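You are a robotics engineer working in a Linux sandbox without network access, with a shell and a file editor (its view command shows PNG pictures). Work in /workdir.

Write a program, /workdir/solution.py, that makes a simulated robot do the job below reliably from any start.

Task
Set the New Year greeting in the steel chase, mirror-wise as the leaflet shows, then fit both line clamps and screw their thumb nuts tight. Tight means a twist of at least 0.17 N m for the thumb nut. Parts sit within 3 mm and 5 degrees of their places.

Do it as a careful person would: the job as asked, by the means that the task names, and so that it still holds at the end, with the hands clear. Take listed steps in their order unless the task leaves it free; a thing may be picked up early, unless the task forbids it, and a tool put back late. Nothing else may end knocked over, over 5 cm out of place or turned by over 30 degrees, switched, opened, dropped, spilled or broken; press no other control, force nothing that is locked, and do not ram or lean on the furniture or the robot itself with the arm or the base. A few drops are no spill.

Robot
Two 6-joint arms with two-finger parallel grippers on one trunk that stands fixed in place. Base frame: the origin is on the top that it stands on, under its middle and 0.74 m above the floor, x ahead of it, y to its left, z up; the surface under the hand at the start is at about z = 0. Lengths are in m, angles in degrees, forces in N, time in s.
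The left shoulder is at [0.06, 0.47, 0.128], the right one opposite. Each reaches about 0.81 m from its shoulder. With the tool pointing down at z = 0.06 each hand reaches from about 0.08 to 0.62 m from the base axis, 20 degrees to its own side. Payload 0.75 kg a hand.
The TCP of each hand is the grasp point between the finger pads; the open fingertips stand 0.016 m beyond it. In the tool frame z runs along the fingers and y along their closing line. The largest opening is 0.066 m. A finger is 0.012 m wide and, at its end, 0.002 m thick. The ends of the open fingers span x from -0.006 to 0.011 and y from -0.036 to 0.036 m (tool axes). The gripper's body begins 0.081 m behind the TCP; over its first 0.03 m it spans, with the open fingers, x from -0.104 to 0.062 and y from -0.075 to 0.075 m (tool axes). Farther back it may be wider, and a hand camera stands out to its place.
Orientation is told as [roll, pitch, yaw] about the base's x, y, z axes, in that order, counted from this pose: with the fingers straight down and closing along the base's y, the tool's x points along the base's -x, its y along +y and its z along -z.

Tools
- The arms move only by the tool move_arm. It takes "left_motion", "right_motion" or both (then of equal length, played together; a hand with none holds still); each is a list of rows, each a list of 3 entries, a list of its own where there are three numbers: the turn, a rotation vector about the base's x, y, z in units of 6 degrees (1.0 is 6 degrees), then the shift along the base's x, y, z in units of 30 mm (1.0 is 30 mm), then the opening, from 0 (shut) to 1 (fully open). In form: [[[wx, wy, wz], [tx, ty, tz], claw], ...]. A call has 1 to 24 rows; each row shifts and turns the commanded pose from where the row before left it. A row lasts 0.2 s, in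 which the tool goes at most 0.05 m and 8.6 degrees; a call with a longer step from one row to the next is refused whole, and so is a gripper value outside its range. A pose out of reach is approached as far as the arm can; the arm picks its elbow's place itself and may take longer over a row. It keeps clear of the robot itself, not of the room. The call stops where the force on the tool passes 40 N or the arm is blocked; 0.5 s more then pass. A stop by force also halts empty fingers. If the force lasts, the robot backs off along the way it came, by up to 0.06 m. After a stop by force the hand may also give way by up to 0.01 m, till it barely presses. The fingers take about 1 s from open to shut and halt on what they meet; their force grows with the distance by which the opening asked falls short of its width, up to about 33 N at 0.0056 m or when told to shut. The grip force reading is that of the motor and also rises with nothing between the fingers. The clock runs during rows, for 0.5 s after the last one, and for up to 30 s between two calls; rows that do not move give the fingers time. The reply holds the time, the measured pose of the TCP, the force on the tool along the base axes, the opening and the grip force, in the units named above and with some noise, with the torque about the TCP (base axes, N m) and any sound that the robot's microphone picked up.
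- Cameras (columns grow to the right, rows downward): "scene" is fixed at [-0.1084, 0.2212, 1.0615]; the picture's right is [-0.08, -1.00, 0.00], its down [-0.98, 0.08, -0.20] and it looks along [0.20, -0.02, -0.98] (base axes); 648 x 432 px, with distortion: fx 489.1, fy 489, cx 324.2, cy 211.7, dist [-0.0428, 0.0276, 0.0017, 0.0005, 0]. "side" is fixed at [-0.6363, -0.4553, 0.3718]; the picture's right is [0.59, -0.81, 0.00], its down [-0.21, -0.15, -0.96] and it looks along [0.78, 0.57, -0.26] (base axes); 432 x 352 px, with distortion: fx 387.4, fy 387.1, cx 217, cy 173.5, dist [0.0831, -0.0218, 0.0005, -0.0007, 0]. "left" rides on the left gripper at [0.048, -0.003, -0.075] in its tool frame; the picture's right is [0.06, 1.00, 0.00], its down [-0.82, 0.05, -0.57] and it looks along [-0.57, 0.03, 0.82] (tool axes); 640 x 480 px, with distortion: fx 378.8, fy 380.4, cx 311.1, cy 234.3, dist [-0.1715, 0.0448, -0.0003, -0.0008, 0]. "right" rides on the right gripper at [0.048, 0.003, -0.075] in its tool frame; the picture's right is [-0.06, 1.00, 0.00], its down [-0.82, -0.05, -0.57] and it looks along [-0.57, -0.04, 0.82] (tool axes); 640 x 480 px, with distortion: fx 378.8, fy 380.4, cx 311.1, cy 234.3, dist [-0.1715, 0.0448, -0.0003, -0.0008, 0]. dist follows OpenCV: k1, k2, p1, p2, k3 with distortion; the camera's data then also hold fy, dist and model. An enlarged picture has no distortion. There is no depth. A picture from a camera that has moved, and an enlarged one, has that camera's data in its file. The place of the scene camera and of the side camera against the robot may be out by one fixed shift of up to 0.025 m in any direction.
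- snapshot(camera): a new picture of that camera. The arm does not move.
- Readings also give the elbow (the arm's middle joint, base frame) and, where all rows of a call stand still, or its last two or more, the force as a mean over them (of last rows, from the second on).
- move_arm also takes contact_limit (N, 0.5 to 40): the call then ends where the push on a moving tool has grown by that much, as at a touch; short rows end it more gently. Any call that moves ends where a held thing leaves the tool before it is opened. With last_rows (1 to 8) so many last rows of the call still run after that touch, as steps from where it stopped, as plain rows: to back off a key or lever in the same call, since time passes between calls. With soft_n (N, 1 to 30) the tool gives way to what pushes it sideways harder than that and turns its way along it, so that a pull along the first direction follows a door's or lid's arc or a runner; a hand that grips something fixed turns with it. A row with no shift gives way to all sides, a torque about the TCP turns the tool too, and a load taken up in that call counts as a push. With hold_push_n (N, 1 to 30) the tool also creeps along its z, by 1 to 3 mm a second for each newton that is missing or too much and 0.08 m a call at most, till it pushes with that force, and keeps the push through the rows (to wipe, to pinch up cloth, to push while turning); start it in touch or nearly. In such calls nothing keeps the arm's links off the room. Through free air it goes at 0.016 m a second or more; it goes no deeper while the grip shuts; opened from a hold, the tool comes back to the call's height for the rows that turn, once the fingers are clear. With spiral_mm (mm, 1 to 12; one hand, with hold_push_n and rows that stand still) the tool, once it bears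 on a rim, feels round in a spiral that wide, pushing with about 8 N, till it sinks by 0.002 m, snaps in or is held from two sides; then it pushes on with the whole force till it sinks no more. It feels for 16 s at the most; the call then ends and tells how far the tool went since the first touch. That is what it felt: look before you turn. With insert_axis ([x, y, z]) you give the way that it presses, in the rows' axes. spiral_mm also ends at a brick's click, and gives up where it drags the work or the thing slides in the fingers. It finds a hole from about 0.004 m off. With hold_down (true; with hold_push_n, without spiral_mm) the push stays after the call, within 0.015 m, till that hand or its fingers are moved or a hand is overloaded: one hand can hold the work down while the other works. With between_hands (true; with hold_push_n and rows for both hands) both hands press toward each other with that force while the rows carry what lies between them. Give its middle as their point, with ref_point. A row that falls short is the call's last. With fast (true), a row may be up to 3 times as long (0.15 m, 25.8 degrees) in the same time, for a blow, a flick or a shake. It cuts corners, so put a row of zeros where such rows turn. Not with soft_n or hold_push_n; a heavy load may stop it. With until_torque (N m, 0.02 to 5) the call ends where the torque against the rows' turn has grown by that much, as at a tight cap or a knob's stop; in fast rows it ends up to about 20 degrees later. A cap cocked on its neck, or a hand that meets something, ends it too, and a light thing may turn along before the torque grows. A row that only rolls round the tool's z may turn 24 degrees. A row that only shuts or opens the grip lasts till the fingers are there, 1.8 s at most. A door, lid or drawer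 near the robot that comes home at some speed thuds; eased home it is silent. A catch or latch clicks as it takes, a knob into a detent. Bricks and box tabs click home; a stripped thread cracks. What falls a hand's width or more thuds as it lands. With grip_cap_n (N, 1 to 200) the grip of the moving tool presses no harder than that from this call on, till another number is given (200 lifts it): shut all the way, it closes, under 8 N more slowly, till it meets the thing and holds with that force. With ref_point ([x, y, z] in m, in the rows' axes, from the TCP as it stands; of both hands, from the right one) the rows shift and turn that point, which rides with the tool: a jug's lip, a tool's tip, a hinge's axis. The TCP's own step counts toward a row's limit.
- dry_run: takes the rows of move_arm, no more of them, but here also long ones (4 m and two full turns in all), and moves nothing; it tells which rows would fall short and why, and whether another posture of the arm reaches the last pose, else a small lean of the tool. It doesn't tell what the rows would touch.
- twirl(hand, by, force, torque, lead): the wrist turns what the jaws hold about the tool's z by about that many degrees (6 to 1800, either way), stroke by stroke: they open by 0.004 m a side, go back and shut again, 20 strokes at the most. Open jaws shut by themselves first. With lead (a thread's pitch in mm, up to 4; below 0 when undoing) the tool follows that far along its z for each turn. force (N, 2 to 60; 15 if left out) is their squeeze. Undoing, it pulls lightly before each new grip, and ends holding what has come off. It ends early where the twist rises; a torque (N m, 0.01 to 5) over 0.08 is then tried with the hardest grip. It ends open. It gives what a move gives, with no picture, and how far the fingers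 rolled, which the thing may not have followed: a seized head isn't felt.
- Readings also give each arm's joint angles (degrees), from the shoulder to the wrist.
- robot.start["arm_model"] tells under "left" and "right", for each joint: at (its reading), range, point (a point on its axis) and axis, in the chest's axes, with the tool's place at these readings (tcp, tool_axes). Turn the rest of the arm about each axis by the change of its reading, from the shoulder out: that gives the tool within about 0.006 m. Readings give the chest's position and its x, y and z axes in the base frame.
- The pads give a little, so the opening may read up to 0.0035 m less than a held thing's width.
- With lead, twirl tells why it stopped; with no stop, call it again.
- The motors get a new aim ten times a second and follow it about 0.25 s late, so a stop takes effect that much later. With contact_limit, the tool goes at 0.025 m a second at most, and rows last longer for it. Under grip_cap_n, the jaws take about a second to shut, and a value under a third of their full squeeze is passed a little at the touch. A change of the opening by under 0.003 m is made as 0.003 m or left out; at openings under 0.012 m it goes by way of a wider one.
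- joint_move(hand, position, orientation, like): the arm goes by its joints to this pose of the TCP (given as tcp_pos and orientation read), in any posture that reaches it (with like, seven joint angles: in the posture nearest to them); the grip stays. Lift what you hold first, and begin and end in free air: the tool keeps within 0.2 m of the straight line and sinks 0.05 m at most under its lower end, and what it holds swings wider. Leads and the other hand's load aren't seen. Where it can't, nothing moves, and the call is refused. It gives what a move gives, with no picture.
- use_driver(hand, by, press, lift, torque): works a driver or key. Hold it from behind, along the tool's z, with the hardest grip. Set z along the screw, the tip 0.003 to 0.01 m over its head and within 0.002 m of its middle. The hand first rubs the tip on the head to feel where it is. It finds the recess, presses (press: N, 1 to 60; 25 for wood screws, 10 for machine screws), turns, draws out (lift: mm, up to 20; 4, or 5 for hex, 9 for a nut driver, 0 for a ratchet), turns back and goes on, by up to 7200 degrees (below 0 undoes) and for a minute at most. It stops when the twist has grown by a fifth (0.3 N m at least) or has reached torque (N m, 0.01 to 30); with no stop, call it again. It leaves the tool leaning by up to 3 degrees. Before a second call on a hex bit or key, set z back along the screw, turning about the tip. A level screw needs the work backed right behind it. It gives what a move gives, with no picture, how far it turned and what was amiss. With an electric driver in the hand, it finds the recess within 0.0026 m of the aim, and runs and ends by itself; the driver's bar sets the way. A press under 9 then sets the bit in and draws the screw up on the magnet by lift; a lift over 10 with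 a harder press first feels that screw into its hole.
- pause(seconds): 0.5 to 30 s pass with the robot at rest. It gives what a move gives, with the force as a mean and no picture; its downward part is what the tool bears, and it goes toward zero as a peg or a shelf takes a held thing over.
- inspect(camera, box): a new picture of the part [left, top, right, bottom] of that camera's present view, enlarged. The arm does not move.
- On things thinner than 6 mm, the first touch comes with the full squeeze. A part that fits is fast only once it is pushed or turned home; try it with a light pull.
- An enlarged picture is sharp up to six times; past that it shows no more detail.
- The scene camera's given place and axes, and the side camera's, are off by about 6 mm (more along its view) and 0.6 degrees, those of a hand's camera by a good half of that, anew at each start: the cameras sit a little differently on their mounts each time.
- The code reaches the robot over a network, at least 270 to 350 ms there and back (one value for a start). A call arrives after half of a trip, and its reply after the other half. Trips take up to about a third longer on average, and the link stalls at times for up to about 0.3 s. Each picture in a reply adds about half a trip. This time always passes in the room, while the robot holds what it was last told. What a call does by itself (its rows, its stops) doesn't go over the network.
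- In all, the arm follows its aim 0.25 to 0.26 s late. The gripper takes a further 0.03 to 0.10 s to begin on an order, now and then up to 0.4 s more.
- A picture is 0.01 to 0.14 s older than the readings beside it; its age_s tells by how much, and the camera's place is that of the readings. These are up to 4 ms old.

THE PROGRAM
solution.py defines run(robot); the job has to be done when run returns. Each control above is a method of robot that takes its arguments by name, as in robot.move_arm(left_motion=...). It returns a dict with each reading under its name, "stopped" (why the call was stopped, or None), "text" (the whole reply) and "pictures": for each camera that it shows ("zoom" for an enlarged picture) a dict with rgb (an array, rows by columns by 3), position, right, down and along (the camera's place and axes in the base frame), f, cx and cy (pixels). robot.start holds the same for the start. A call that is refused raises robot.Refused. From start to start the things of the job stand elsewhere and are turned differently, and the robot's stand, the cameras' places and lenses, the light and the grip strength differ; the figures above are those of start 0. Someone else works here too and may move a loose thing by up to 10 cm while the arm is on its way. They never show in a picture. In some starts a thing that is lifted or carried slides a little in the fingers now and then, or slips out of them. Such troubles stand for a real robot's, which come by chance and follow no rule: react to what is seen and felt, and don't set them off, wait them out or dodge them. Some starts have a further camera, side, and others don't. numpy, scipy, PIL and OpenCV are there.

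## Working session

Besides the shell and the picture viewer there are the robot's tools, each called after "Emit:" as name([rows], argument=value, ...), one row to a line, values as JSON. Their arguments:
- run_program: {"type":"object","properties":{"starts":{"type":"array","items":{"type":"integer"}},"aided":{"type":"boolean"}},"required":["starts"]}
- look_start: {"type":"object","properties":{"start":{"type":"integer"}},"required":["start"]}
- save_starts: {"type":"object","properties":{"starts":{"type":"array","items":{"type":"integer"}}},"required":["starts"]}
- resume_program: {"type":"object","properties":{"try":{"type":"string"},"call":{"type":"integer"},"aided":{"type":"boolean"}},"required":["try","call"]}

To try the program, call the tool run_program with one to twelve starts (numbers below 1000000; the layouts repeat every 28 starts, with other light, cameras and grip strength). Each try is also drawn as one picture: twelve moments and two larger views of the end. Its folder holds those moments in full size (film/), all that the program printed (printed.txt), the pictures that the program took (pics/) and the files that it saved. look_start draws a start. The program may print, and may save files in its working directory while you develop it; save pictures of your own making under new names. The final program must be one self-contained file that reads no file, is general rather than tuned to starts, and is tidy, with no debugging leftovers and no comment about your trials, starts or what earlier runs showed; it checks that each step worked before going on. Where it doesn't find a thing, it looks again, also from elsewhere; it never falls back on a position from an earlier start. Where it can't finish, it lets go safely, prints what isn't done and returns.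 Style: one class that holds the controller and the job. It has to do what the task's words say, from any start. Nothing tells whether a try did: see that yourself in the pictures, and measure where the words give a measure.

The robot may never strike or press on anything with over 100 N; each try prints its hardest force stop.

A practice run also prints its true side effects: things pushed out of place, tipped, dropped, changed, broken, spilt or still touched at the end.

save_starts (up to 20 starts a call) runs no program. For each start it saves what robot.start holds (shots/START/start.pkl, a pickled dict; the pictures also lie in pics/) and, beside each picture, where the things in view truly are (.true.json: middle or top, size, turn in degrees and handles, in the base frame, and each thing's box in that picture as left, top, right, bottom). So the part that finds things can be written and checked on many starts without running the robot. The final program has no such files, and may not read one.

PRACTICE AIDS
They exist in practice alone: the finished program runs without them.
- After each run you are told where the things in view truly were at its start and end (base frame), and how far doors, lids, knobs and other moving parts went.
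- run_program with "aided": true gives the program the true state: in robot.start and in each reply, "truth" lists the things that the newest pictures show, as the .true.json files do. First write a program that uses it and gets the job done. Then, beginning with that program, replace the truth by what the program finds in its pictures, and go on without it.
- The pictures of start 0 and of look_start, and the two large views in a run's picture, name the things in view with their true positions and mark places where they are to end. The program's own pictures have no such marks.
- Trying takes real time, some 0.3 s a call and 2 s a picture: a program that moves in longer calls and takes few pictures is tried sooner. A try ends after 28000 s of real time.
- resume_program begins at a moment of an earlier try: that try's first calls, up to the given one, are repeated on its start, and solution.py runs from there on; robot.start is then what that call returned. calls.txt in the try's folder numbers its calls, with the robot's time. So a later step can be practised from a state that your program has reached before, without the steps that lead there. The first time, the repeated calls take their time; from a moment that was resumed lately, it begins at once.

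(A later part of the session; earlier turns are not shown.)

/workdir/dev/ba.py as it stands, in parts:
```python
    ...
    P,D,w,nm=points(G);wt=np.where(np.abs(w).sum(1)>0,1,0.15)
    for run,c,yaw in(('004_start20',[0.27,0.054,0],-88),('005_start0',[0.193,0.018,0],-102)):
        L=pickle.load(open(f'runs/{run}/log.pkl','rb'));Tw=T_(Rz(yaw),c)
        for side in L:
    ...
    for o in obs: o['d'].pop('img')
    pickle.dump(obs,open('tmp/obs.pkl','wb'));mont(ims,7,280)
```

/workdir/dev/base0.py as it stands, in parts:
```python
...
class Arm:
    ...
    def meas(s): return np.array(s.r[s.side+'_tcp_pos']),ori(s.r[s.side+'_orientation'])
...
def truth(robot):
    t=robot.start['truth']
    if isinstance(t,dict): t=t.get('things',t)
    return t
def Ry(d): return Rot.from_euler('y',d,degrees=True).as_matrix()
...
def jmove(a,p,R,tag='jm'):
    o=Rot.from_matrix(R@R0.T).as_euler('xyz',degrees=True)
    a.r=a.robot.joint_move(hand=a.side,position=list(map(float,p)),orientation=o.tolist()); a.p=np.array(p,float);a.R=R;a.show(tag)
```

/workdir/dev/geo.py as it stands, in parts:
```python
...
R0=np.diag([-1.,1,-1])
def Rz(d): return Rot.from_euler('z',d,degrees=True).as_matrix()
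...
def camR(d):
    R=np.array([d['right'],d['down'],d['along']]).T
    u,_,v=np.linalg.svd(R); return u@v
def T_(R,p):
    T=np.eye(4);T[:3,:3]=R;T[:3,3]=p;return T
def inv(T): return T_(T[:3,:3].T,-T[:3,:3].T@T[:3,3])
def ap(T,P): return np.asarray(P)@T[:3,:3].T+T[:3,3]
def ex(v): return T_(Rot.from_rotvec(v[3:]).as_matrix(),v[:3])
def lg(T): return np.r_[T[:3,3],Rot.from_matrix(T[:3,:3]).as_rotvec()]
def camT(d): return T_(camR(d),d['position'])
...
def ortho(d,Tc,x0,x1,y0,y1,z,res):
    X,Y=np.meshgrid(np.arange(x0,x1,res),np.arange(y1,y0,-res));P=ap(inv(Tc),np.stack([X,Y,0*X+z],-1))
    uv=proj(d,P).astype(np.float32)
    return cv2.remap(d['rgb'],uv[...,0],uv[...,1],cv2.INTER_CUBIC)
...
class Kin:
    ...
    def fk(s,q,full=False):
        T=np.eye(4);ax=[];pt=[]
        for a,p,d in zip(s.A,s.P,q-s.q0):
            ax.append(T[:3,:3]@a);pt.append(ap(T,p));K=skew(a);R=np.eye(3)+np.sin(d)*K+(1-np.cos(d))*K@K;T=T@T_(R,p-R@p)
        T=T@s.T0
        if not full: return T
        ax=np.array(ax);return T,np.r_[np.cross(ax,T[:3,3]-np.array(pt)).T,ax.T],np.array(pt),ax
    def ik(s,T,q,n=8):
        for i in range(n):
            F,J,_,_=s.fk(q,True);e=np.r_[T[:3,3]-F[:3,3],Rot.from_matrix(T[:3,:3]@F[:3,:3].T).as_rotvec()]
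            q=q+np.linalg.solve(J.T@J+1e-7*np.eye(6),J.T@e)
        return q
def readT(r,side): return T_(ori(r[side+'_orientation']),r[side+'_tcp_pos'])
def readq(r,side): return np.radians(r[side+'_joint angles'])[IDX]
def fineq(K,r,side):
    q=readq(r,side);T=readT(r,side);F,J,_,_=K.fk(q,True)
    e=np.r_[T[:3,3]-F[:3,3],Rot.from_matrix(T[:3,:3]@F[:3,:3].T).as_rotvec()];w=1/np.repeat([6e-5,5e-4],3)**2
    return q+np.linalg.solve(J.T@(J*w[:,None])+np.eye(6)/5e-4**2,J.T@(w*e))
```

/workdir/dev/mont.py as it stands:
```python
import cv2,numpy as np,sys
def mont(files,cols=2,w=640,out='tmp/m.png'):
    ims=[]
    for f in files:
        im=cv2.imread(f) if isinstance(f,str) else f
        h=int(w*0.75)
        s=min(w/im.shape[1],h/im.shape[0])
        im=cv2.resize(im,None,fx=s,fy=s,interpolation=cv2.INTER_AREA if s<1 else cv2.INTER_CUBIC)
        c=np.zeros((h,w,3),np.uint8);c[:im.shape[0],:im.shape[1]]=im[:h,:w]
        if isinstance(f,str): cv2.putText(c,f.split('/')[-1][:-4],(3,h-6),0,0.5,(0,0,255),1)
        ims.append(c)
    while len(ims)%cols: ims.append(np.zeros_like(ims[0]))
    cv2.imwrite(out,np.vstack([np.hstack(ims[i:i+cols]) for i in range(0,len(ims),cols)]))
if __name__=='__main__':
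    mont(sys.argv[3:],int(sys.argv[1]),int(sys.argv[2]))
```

View /workdir/tmp/m.png

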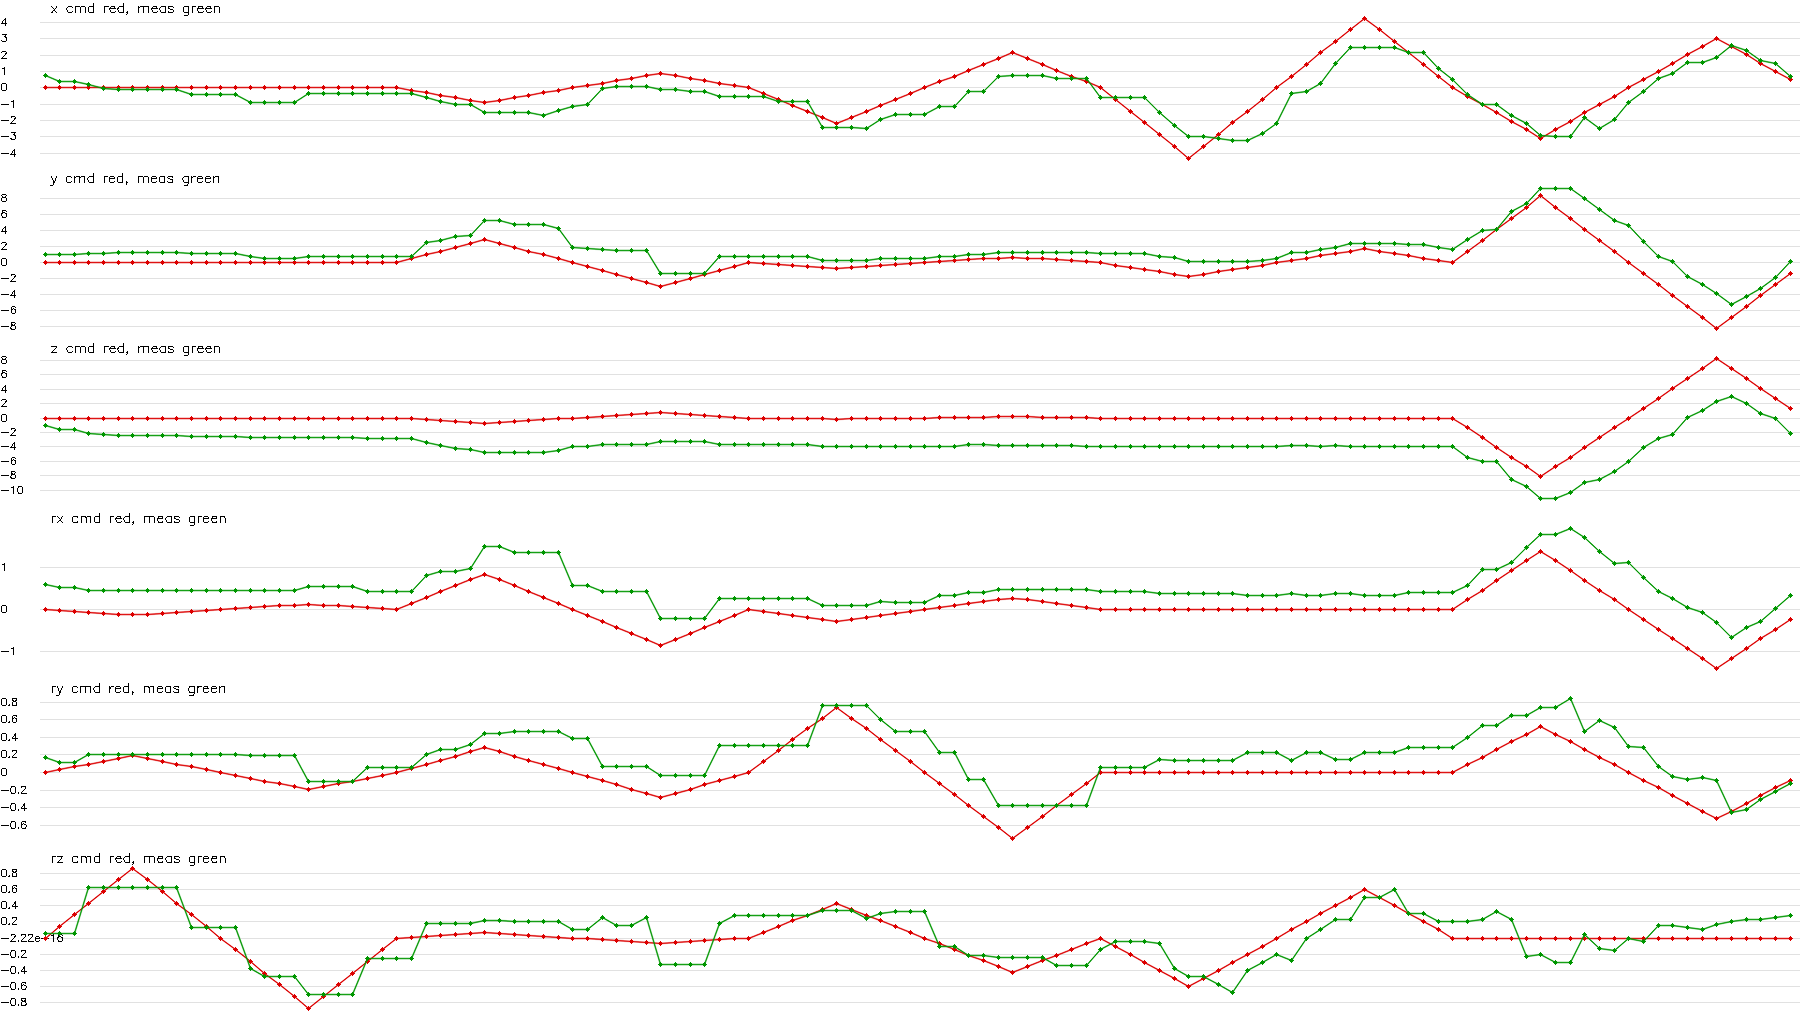

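```bash
cd /workdir; (cat dev/geo.py; cat dev/base0.py) > solution.py; cat >> solution.py <<'E'
def run(robot):
    T=truth(robot)
    ch=[t for t in T if 'chase' in t['name']][0]
    c=np.array(ch['centre']);Rc=Rz(ch['yaw'])
    side='left';a=Arm(robot,side);K=Kin(robot.start,side)
    p0=c*[1,1,0]+Rc@[-0.02,0,0.06];Rn=Rz(ch['yaw'])@Ry(-15)@R0
    jmove(a,p0,Rn)
    g=np.random.default_rng(0);out=[]
    for name,last,n,rot in(('8x1',[0,0,8],1,0),('2x4',[0,0,8],4,0),('8x1 lat',[4,0,8],1,0),('8x1 rot',[0,0,8],1,1.5),('4x2 lat rot',[4,0,8],2,2)):
        E=[]
        for i in range(9):
            p=p0+g.uniform(-2e-3,2e-3,3);R=Rot.from_rotvec(g.uniform(-.7,.7,3),degrees=True).as_matrix()@Rn
            rows=a.rows(p+np.array(last)*1e-3+[0,0,0.022],Rz(rot)@R,n=1)+[[[0,0,0],[0,0,0],1]]+a.rows(p+np.array(last)*1e-3,Rz(rot)@R,n=1)+a.rows(p,R,n=n)
            a.r=robot.move_arm(left_motion=rows);m,Rm=a.meas()
            E.append(np.r_[(m-p)*1e3,Rot.from_matrix(Rm@R.T).as_rotvec(degrees=True),np.degrees(K.ik(T_(R,p),readq(a.r,side))-fineq(K,a.r,side))])
        out.append(f'{name} t={a.r["time_s"]}\n mean {np.round(np.mean(E,0),2).tolist()}\n std  {np.round(np.std(E,0),2).tolist()}')
    print('\n'.join(out))
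E
```

```text
(no output)
```

Emit:
run_program(starts=[20], aided=true)

```text
start 20: the program ran to its end; ended at 83 s after 46 calls; force stops 0; side effects: none; picture: runs/007_start20/film.png
truly, at the start (base frame, m): steel type chase middle [0.27, 0.054, 0.015], turned -88.0 degrees; blank spacer middle [0.172, -0.105, 0.017], turned -91.0 degrees; letter h type middle [0.324, 0.351, 0.019], turned -94.0 degrees; letter a type middle [0.22, 0.306, 0.019], turned -94.0 degrees; letter p type middle [0.122, -0.104, 0.019], turned -91.0 degrees; letter p type middle [0.174, 0.361, 0.019], turned -94.0 degrees; letter y type middle [0.267, 0.251, 0.019], turned -94.0 degrees; blank spacer middle [0.167, 0.258, 0.017], turned -94.0 degrees; line clamp middle [0.318, 0.276, 0.013], turned -94.0 degrees; star type middle [0.121, -0.156, 0.019], turned -91.0 degrees; figure two type middle [0.171, -0.157, 0.019], turned -91.0 degrees; figure nought type middle [0.07, -0.206, 0.019], turned -91.0 degrees; figure two type middle [0.17, 0.309, 0.019], turned -94.0 degrees; figure seven type middle [0.073, -0.103, 0.019], turned -91.0 degrees; star type middle [0.224, 0.358, 0.019], turned -94.0 degrees; line clamp middle [0.222, -0.134, 0.013], turned -91.0 degrees
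truly, at the end (base frame, m): steel type chase middle [0.27, 0.054, 0.015], turned -88.0 degrees; blank spacer middle [0.172, -0.105, 0.017], turned -91.0 degrees; letter h type middle [0.324, 0.351, 0.019], turned -94.0 degrees; letter a type middle [0.22, 0.306, 0.019], turned -94.0 degrees; letter p type middle [0.122, -0.104, 0.019], turned -91.0 degrees; letter p type middle [0.174, 0.361, 0.019], turned -94.0 degrees; letter y type middle [0.267, 0.251, 0.019], turned -94.0 degrees; blank spacer middle [0.167, 0.258, 0.017], turned -94.0 degrees; line clamp middle [0.318, 0.276, 0.013], turned -94.0 degrees; star type middle [0.121, -0.156, 0.019], turned -91.0 degrees; figure two type middle [0.171, -0.157, 0.019], turned -91.0 degrees; figure nought type middle [0.07, -0.206, 0.019], turned -91.0 degrees; figure two type middle [0.17, 0.309, 0.019], turned -94.0 degrees; figure seven type middle [0.073, -0.103, 0.019], turned -91.0 degrees; star type middle [0.224, 0.358, 0.019], turned -94.0 degrees; line clamp middle [0.222, -0.134, 0.013], turned -91.0 degrees
jm t 2.1 cmd [269.3  74.   60. ] err [ 0.9  1.9 -1.3] [0.6 0.2 0.1] q [58.8, 16.3, 0.0, 103.1, 9.5, 48.5, -34.7] F [0.8, 0.1, 3.6] op 0.0659 0.2 None
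8x1 t=16.7
 mean [-0.11, 1.13, -0.44, 0.44, 0.13, 0.04, 0.0, -0.07, 0.1, 0.25, -0.44, -0.24]
 std  [0.7, 0.78, 0.53, 0.06, 0.08, 0.18, 0.11, 0.09, 0.17, 0.12, 0.13, 0.17]
2x4 t=36.8
 mean [-0.35, 0.82, -1.1, 0.38, 0.17, -0.03, 0.01, -0.16, 0.08, 0.09, -0.34, -0.05]
 std  [0.56, 0.51, 0.53, 0.13, 0.09, 0.18, 0.06, 0.05, 0.1, 0.21, 0.17, 0.28]
8x1 lat t=51.6
 mean [1.1, 1.91, -1.65, 0.33, 0.12, 0.16, 0.21, -0.12, -0.11, 0.12, -0.1, -0.04]
 std  [0.53, 0.49, 0.87, 0.12, 0.13, 0.08, 0.12, 0.07, 0.21, 0.17, 0.29, 0.22]
8x1 rot t=66.2
 mean [-0.54, 0.42, -0.54, 0.26, 0.11, -0.02, -0.05, -0.07, 0.04, 0.1, -0.22, -0.13]
 std  [0.94, 0.45, 0.57, 0.05, 0.14, 0.12, 0.12, 0.1, 0.13, 0.15, 0.17, 0.2]
4x2 lat rot t=82.6
 mean [0.71, 1.53, -0.89, 0.44, 0.16, 0.24, 0.13, -0.13, 0.09, 0.21, -0.39, -0.28]
 std  [0.58, 0.46, 0.65, 0.14, 0.07, 0.14, 0.11, 0.12, 0.15, 0.14, 0.2, 0.21]
```

```bash
cd /workdir; cat > dev/tray1.py <<'E'
from ba import *
from mont import mont
obs=pickle.load(open('tmp/obs.pkl','rb'))
use=[o for i,o in enumerate(obs) if i not in(4,5,6,23,24,12,13,36) and not o['zoom']]
run='005_start0';st=pickle.load(open('shots/0/start.pkl','rb'));L=pickle.load(open(f'runs/{run}/log.pkl','rb'))
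T=json.load(open('shots/0/pics/000_scene.true.json'))['things']
def mount(sg):
    al=np.array([-.574,.0345*sg,.818]);ri=np.array([.06*sg,.9982,0]);return T_(camR(dict(right=ri,down=np.cross(al,ri),along=al)),[.048,-.003*sg,-.075])
out=[];ims=[]
for side,sg in(('left',1),('right',-1)):
    K=Kin(st,side);U=[o for o in use if o['run']==run and o['side']==side]
    print(np.array([lg(inv(mount(sg))@inv(readT(o['r'],side))@camT(o['d'])) for o in U]).mean(0)*1e3)
    cam=lambda r,x:K.fk(fineq(K,r,side)+x[:6])@mount(sg)@ex(x[6:12])
    def res(x):
        out=[lg(inv(cam(o['r'],x))@o['Tw']@ex(np.r_[x[12:14],0.003,0,0,x[15]])@o['Tc'])/np.repeat([.0003,.002],3) for o in U]
        return np.r_[np.ravel(out),x/np.r_[[.05]*6,[.003]*3,[.006]*3,.0004,.0004,.003,.005]]
    s=least_squares(res,np.zeros(16));x=s.x
    print(' dq',np.degrees(x[:6]),'mount',x[6:9]*1e3,np.degrees(x[9:12]));print((s.fun[:6*len(U)].reshape(-1,6)*np.repeat([.3,np.degrees(.002)],3)).std(0))
    cl=[t for t in T if 'clamp' in t['name'] and t['centre'][1]*sg>0][0];Tt=T_(Rz(cl['yaw']),np.array(cl['centre'])*[1,1,0])@ex(np.r_[-0.025*sg*1,-0.075,0,0,0,0])
    for e in L[side]:
        if 'pic' not in e: tag=e['tag'];continue
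        if tag in('tray','clamp','nut','A','up'):
            Tc=inv(Tt)@cam(e['r'],x);out.append(dict(d=e['pic'],Tc=Tc,side=side,tag=tag,zoom=e['tag']=='zoom',r=e['r']))
            if tag in('tray',) and len(ims)<6:
                im=ortho(e['pic'],Tc,-.12,.12,-.12,.12,0.010,.0004)[...,::-1].copy()
                for g in range(-120,121,20): cv2.line(im,(300+int(g*2.5),0),(300+int(g*2.5),600),(255,255,255),1);cv2.line(im,(0,300+int(g*2.5)),(600,300+int(g*2.5)),(255,255,255),1)
                ims.append(im[:600,:600])
    for t in T:
        if t['centre'][1]*sg>0.1: print(t['name'],ap(inv(Tt),t['centre'])*1e3)
pickle.dump(out,open('tmp/tobs.pkl','wb'))
cv2.imwrite('tmp/m.png',np.vstack([np.hstack(ims[:2]),np.hstack(ims[3:5])]))
E
python3 dev/tray1.py
```

```text
[ 1.25  0.75 -0.15 -0.06 -2.24  2.6 ]
 dq [ 0.71  0.43 -0.6  -1.72  0.51  2.48] mount [ 0.45 -2.92 -2.84] [-0.28  0.25  0.13]
[0.93 0.53 0.54 0.1  0.19 0.29]
letter h type [-49.43  74.78  19.  ]
letter a type [  2.4  -25.19  19.  ]
letter p type [-50.09 -74.97  19.  ]
letter y type [54.9 24.6 19. ]
blank spacer [ 54.49 -74.9   17.  ]
line clamp [25. 75. 13.]
figure two type [  2.15 -75.44  19.  ]
star type [-49.83 -24.72  19.  ]
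[-0.28 -1.17 -0.15  0.76  0.1   1.1 ]
 dq [-1.22 -0.26  0.06  2.42  1.36  1.45] mount [-0.57 -2.39  5.13] [-0.17 -0.02  0.02]
[0.44 0.66 0.51 0.06 0.14 0.15]
blank spacer [-52.64  24.43  17.  ]
letter p type [-52.01 -25.21  19.  ]
star type [ -0.22 -25.22  19.  ]
figure two type [ 0.13 24.6  19.  ]
figure nought type [ 52.2  -74.87  19.  ]
figure seven type [-52.36 -75.03  19.  ]
line clamp [-25.  75.  13.]
```

View /workdir/tmp/m.png

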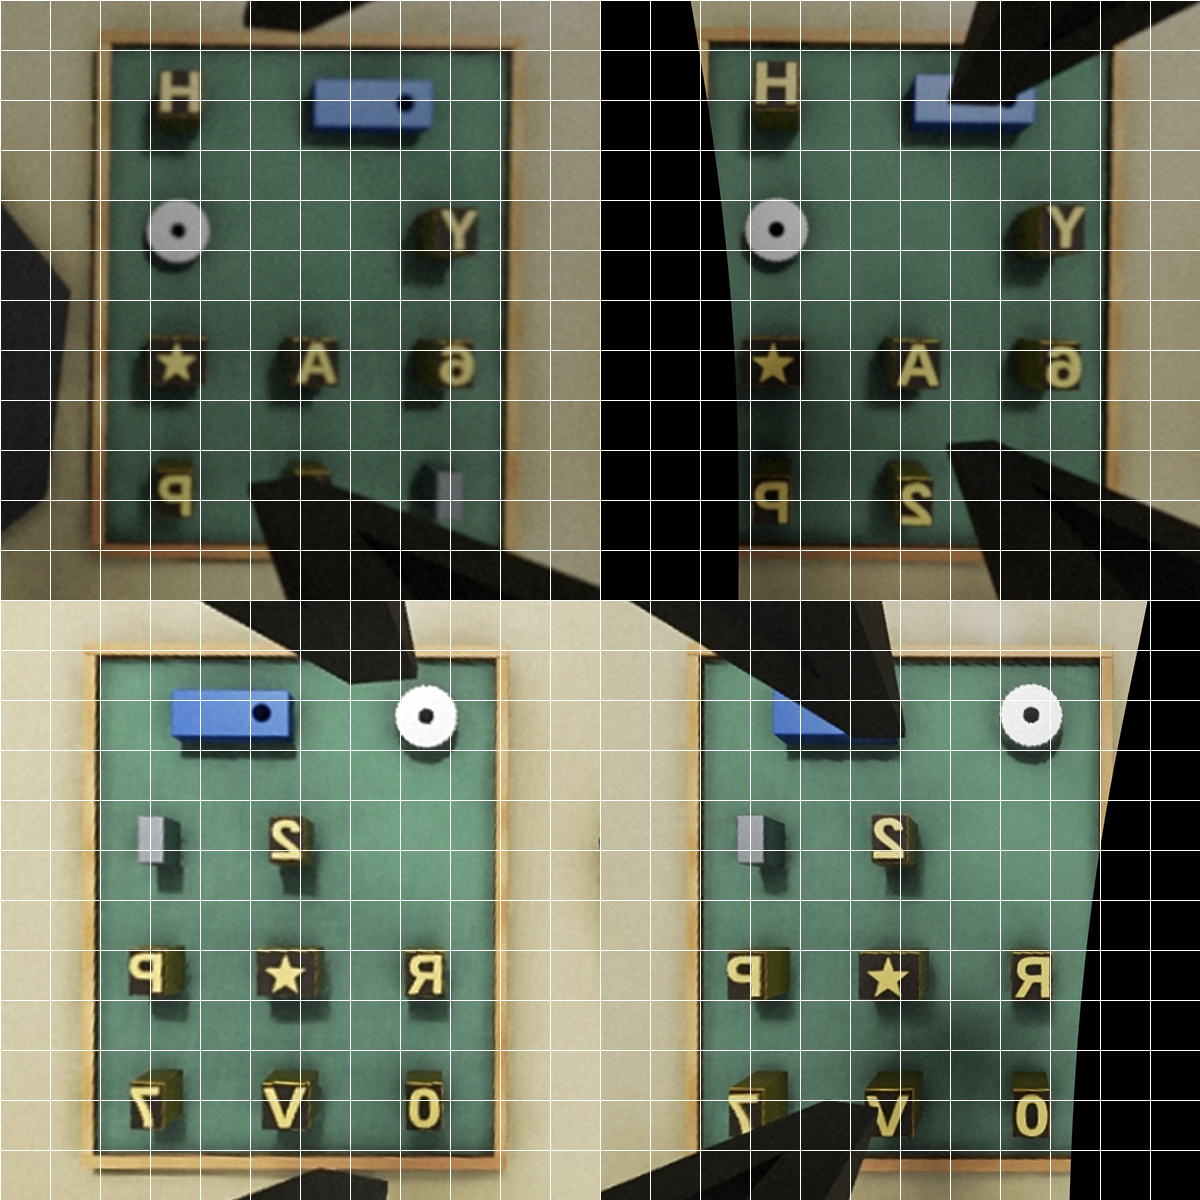

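```bash
cd /workdir && ls && ls dev runs && cat dev/geo.py && cat dev/base0.py
```

```text
dev
pics
runs
shots
solution.py
start0
tmp
dev:
ba.py
ba2.py
base0.py
four.py
geo.py
k1.py
k2.py
k3.py
k4.py
lay.py
mont.py
plot.py
sheet.py
tray1.py

runs:
003_start1
004_start20
005_start0
006_start20
006_start4
007_start20
import numpy as np, json, cv2, pickle
from scipy.spatial.transform import Rotation as Rot
R0=np.diag([-1.,1,-1])
def Rz(d): return Rot.from_euler('z',d,degrees=True).as_matrix()
def ori(o): return Rot.from_euler('xyz',o,degrees=True).as_matrix()@R0
def loadpic(path):
    d=json.load(open(path[:-4]+'.json')); d['rgb']=cv2.imread(path)[...,::-1].copy(); return d
def camR(d):
    R=np.array([d['right'],d['down'],d['along']]).T
    u,_,v=np.linalg.svd(R); return u@v
def T_(R,p):
    T=np.eye(4);T[:3,:3]=R;T[:3,3]=p;return T
def inv(T): return T_(T[:3,:3].T,-T[:3,:3].T@T[:3,3])
def ap(T,P): return np.asarray(P)@T[:3,:3].T+T[:3,3]
def ex(v): return T_(Rot.from_rotvec(v[3:]).as_matrix(),v[:3])
def lg(T): return np.r_[T[:3,3],Rot.from_matrix(T[:3,:3]).as_rotvec()]
def camT(d): return T_(camR(d),d['position'])
def proj(d,P):
    z=np.maximum(P[...,2],1e-4);x=P[...,0]/z;y=P[...,1]/z
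    if 'dist' in d:
        k1,k2,p1,p2,k3=d['dist'];r=np.minimum(x*x+y*y,2.0);g=1+r*(k1+r*(k2+r*k3))
        x,y=x*g+2*p1*x*y+p2*(r+2*x*x),y*g+p1*(r+2*y*y)+2*p2*x*y
    return np.stack([d['f']*x+d['cx'],d.get('fy',d['f'])*y+d['cy']],-1)
def rays(d,uv):
    uv=np.asarray(uv,float).reshape(-1,1,2)
    K=np.array([[d['f'],0,d['cx']],[0,d.get('fy',d['f']),d['cy']],[0,0,1]])
    n=cv2.undistortPointsIter(uv,K,np.array(d.get('dist',[0]*5),float),None,None,(3,30,1e-9)).reshape(-1,2)
    return np.c_[n,np.ones(len(n))]
def back(d,Tc,uv,z):
    r=rays(d,uv)@Tc[:3,:3].T; return Tc[:3,3]+r*((z-Tc[2,3])/r[:,2:])
def samp(img,uv):
    sh=uv.shape[:-1];u=uv.reshape(sh[0],-1,2).astype(np.float32)
    return cv2.remap(img,u[...,0],u[...,1],cv2.INTER_LINEAR,borderMode=cv2.BORDER_REPLICATE).reshape(*sh,-1)
def ortho(d,Tc,x0,x1,y0,y1,z,res):
    X,Y=np.meshgrid(np.arange(x0,x1,res),np.arange(y1,y0,-res));P=ap(inv(Tc),np.stack([X,Y,0*X+z],-1))
    uv=proj(d,P).astype(np.float32)
    return cv2.remap(d['rgb'],uv[...,0],uv[...,1],cv2.INTER_CUBIC)
W={'red':np.array([1,-.5,-.5]),'yel':np.array([.5,.5,-1]),'lum':np.array([.58,.58,.58]),'grn':np.array([-1,1,0.]),'any':np.zeros(3),'blu':np.array([-1,0,1.])}
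def find_edges(d,Tc,P,D,w,rng):
    """P points, D tangents (object frame). feature w rises to the left of D (seen from above)."""
    if 'img' not in d: d['img']=cv2.GaussianBlur(d['rgb'].astype(np.float32),(0,0),0.7)
    Ti=inv(Tc);Pc=ap(Ti,P);uv=proj(d,Pc);t=proj(d,ap(Ti,P+D*1e-4))-uv;t/=np.linalg.norm(t,axis=1,keepdims=True)+1e-12
    n=np.c_[t[:,1],-t[:,0]]
    s=np.arange(-rng-1.5,rng+1.51,0.5);a=np.array([-3,-1.5,0,1.5,3])
    pr=samp(d['img'],uv[:,None,None]+s[None,:,None,None]*n[:,None,None]+a[None,None,:,None]*t[:,None,None]).mean(2)
    g=(pr[:,4:]-pr[:,:-4]);s=s[2:-2]
    sc=np.where(np.abs(w).sum(1)[:,None]>0,np.einsum('nsc,nc->ns',g,w),np.linalg.norm(g,axis=2))
    pk=(sc[:,1:-1]>=sc[:,:-2])&(sc[:,1:-1]>=sc[:,2:])
    k=np.argmax(np.where(pk,sc[:,1:-1]*np.exp(-.5*(s[1:-1]/rng)**2),-1),1)+1;i=np.arange(len(P))
    l,c,r=sc[i,k-1],sc[i,k],sc[i,k+1]
    off=s[k]+0.25*(l-r)/np.minimum(l-2*c+r,-1e-6)
    h,wd=d['rgb'].shape[:2]
    ok=pk[i,k-1]&(Pc[:,2]>0.02)&(uv[:,0]>3)&(uv[:,0]<wd-4)&(uv[:,1]>3)&(uv[:,1]<h-4)&(np.hypot(Pc[:,0],Pc[:,1])<1.35*Pc[:,2])
    dark=np.minimum(pr[i,np.maximum(k-4,0)].max(1),pr[i,np.minimum(k+8,pr.shape[1]-1)].max(1))
    return uv+off[:,None]*n,n,c,ok,dark
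def skew(a): return np.array([[0,-a[2],a[1]],[a[2],0,-a[0]],[-a[1],a[0],0]])
IDX=[0,1,3,4,5,6]
class Kin:
    def __init__(s,start,side):
        m=start['arm_model'][side];s.q0=np.radians(m['at'])[IDX];s.P=np.array(m['point'])[IDX]+[0,0,0.128]
        s.A=np.array(m['axis'])[IDX];s.A/=np.linalg.norm(s.A,axis=1)[:,None]
        u,_,v=np.linalg.svd(np.array(m['tool_axes']).T);s.T0=T_(u@v,np.array(m['tcp'])+[0,0,0.128])
    def fk(s,q,full=False):
        T=np.eye(4);ax=[];pt=[]
        for a,p,d in zip(s.A,s.P,q-s.q0):
            ax.append(T[:3,:3]@a);pt.append(ap(T,p));K=skew(a);R=np.eye(3)+np.sin(d)*K+(1-np.cos(d))*K@K;T=T@T_(R,p-R@p)
        T=T@s.T0
        if not full: return T
        ax=np.array(ax);return T,np.r_[np.cross(ax,T[:3,3]-np.array(pt)).T,ax.T],np.array(pt),ax
    def ik(s,T,q,n=8):
        for i in range(n):
            F,J,_,_=s.fk(q,True);e=np.r_[T[:3,3]-F[:3,3],Rot.from_matrix(T[:3,:3]@F[:3,:3].T).as_rotvec()]
            q=q+np.linalg.solve(J.T@J+1e-7*np.eye(6),J.T@e)
        return q
def readT(r,side): return T_(ori(r[side+'_orientation']),r[side+'_tcp_pos'])
def readq(r,side): return np.radians(r[side+'_joint angles'])[IDX]
def fineq(K,r,side):
    q=readq(r,side);T=readT(r,side);F,J,_,_=K.fk(q,True)
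    e=np.r_[T[:3,3]-F[:3,3],Rot.from_matrix(T[:3,:3]@F[:3,:3].T).as_rotvec()];w=1/np.repeat([6e-5,5e-4],3)**2
    return q+np.linalg.solve(J.T@(J*w[:,None])+np.eye(6)/5e-4**2,J.T@(w*e))
import numpy as np, pickle, json
from scipy.spatial.transform import Rotation as Rot
R0=np.diag([-1.,1,-1])
def Rz(d): return Rot.from_euler('z',d,degrees=True).as_matrix()
def ori(o): return Rot.from_euler('xyz',o,degrees=True).as_matrix()@R0
class Arm:
    def __init__(s,robot,side):
        s.robot=robot;s.side=side;s.r=robot.start;s.sync();s.claw=1.0;s.log=[]
    def sync(s): s.p,s.R=s.meas()
    def meas(s): return np.array(s.r[s.side+'_tcp_pos']),ori(s.r[s.side+'_orientation'])
    def rows(s,p,R,claw=None,step=0.03,rstep=6,n=None):
        if claw is not None: s.claw=claw
        d=np.array(p)-s.p; w=Rot.from_matrix(R@s.R.T).as_rotvec(degrees=True)
        n=n or max(1,int(np.ceil(max(np.linalg.norm(d)/step,np.linalg.norm(w)/rstep))))
        s.p=np.array(p,float);s.R=R
        return [[(w/n/6).tolist(),(d/n/0.03).tolist(),s.claw]]*n
    def send(s,rows,tag='',**kw):
        for i in range(0,len(rows),24):
            s.r=s.robot.move_arm(**{s.side+'_motion':rows[i:i+24]},**kw)
        s.show(tag)
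    def show(s,tag=''):
        p,R=s.meas();r=s.r;k=s.side
        print(tag,'t',r['time_s'],'cmd',np.round(s.p*1e3,1),'err',np.round((p-s.p)*1e3,1),np.round(Rot.from_matrix(R@s.R.T).as_rotvec(degrees=True),1),'q',r[k+'_joint angles'],'F',r[k+'_ft_force'],'op',r[k+'_opening'],r[k+'_grip_force'],r['stopped'])
        s.log.append(dict(tag=tag,cp=s.p.copy(),cR=s.R.copy(),r={a:b for a,b in r.items() if a not in('pictures','truth')}))
    def go(s,p,R=None,claw=None,tag='',still=0,step=0.03,n=None,**kw):
        rows=s.rows(p,s.R if R is None else R,claw,step=step,n=n)
        rows+=[[[0,0,0],[0,0,0],s.claw]]*still
        s.send(rows,tag,**kw)
    def snap(s):
        r=s.robot.snapshot(camera=s.side); s.log.append(dict(tag='snap',pic=r['pictures'][s.side],r=s.log[-1]['r']))
def truth(robot):
    t=robot.start['truth']
    if isinstance(t,dict): t=t.get('things',t)
    return t
def Ry(d): return Rot.from_euler('y',d,degrees=True).as_matrix()
def Rx(d): return Rot.from_euler('x',d,degrees=True).as_matrix()
def zoom(a,box):
    r=a.robot.inspect(camera=a.side,box=box); a.log.append(dict(tag='zoom',pic=r['pictures']['zoom'],r=a.log[-1]['r']))
def jmove(a,p,R,tag='jm'):
    o=Rot.from_matrix(R@R0.T).as_euler('xyz',degrees=True)
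    a.r=a.robot.joint_move(hand=a.side,position=list(map(float,p)),orientation=o.tolist()); a.p=np.array(p,float);a.R=R;a.show(tag)
```

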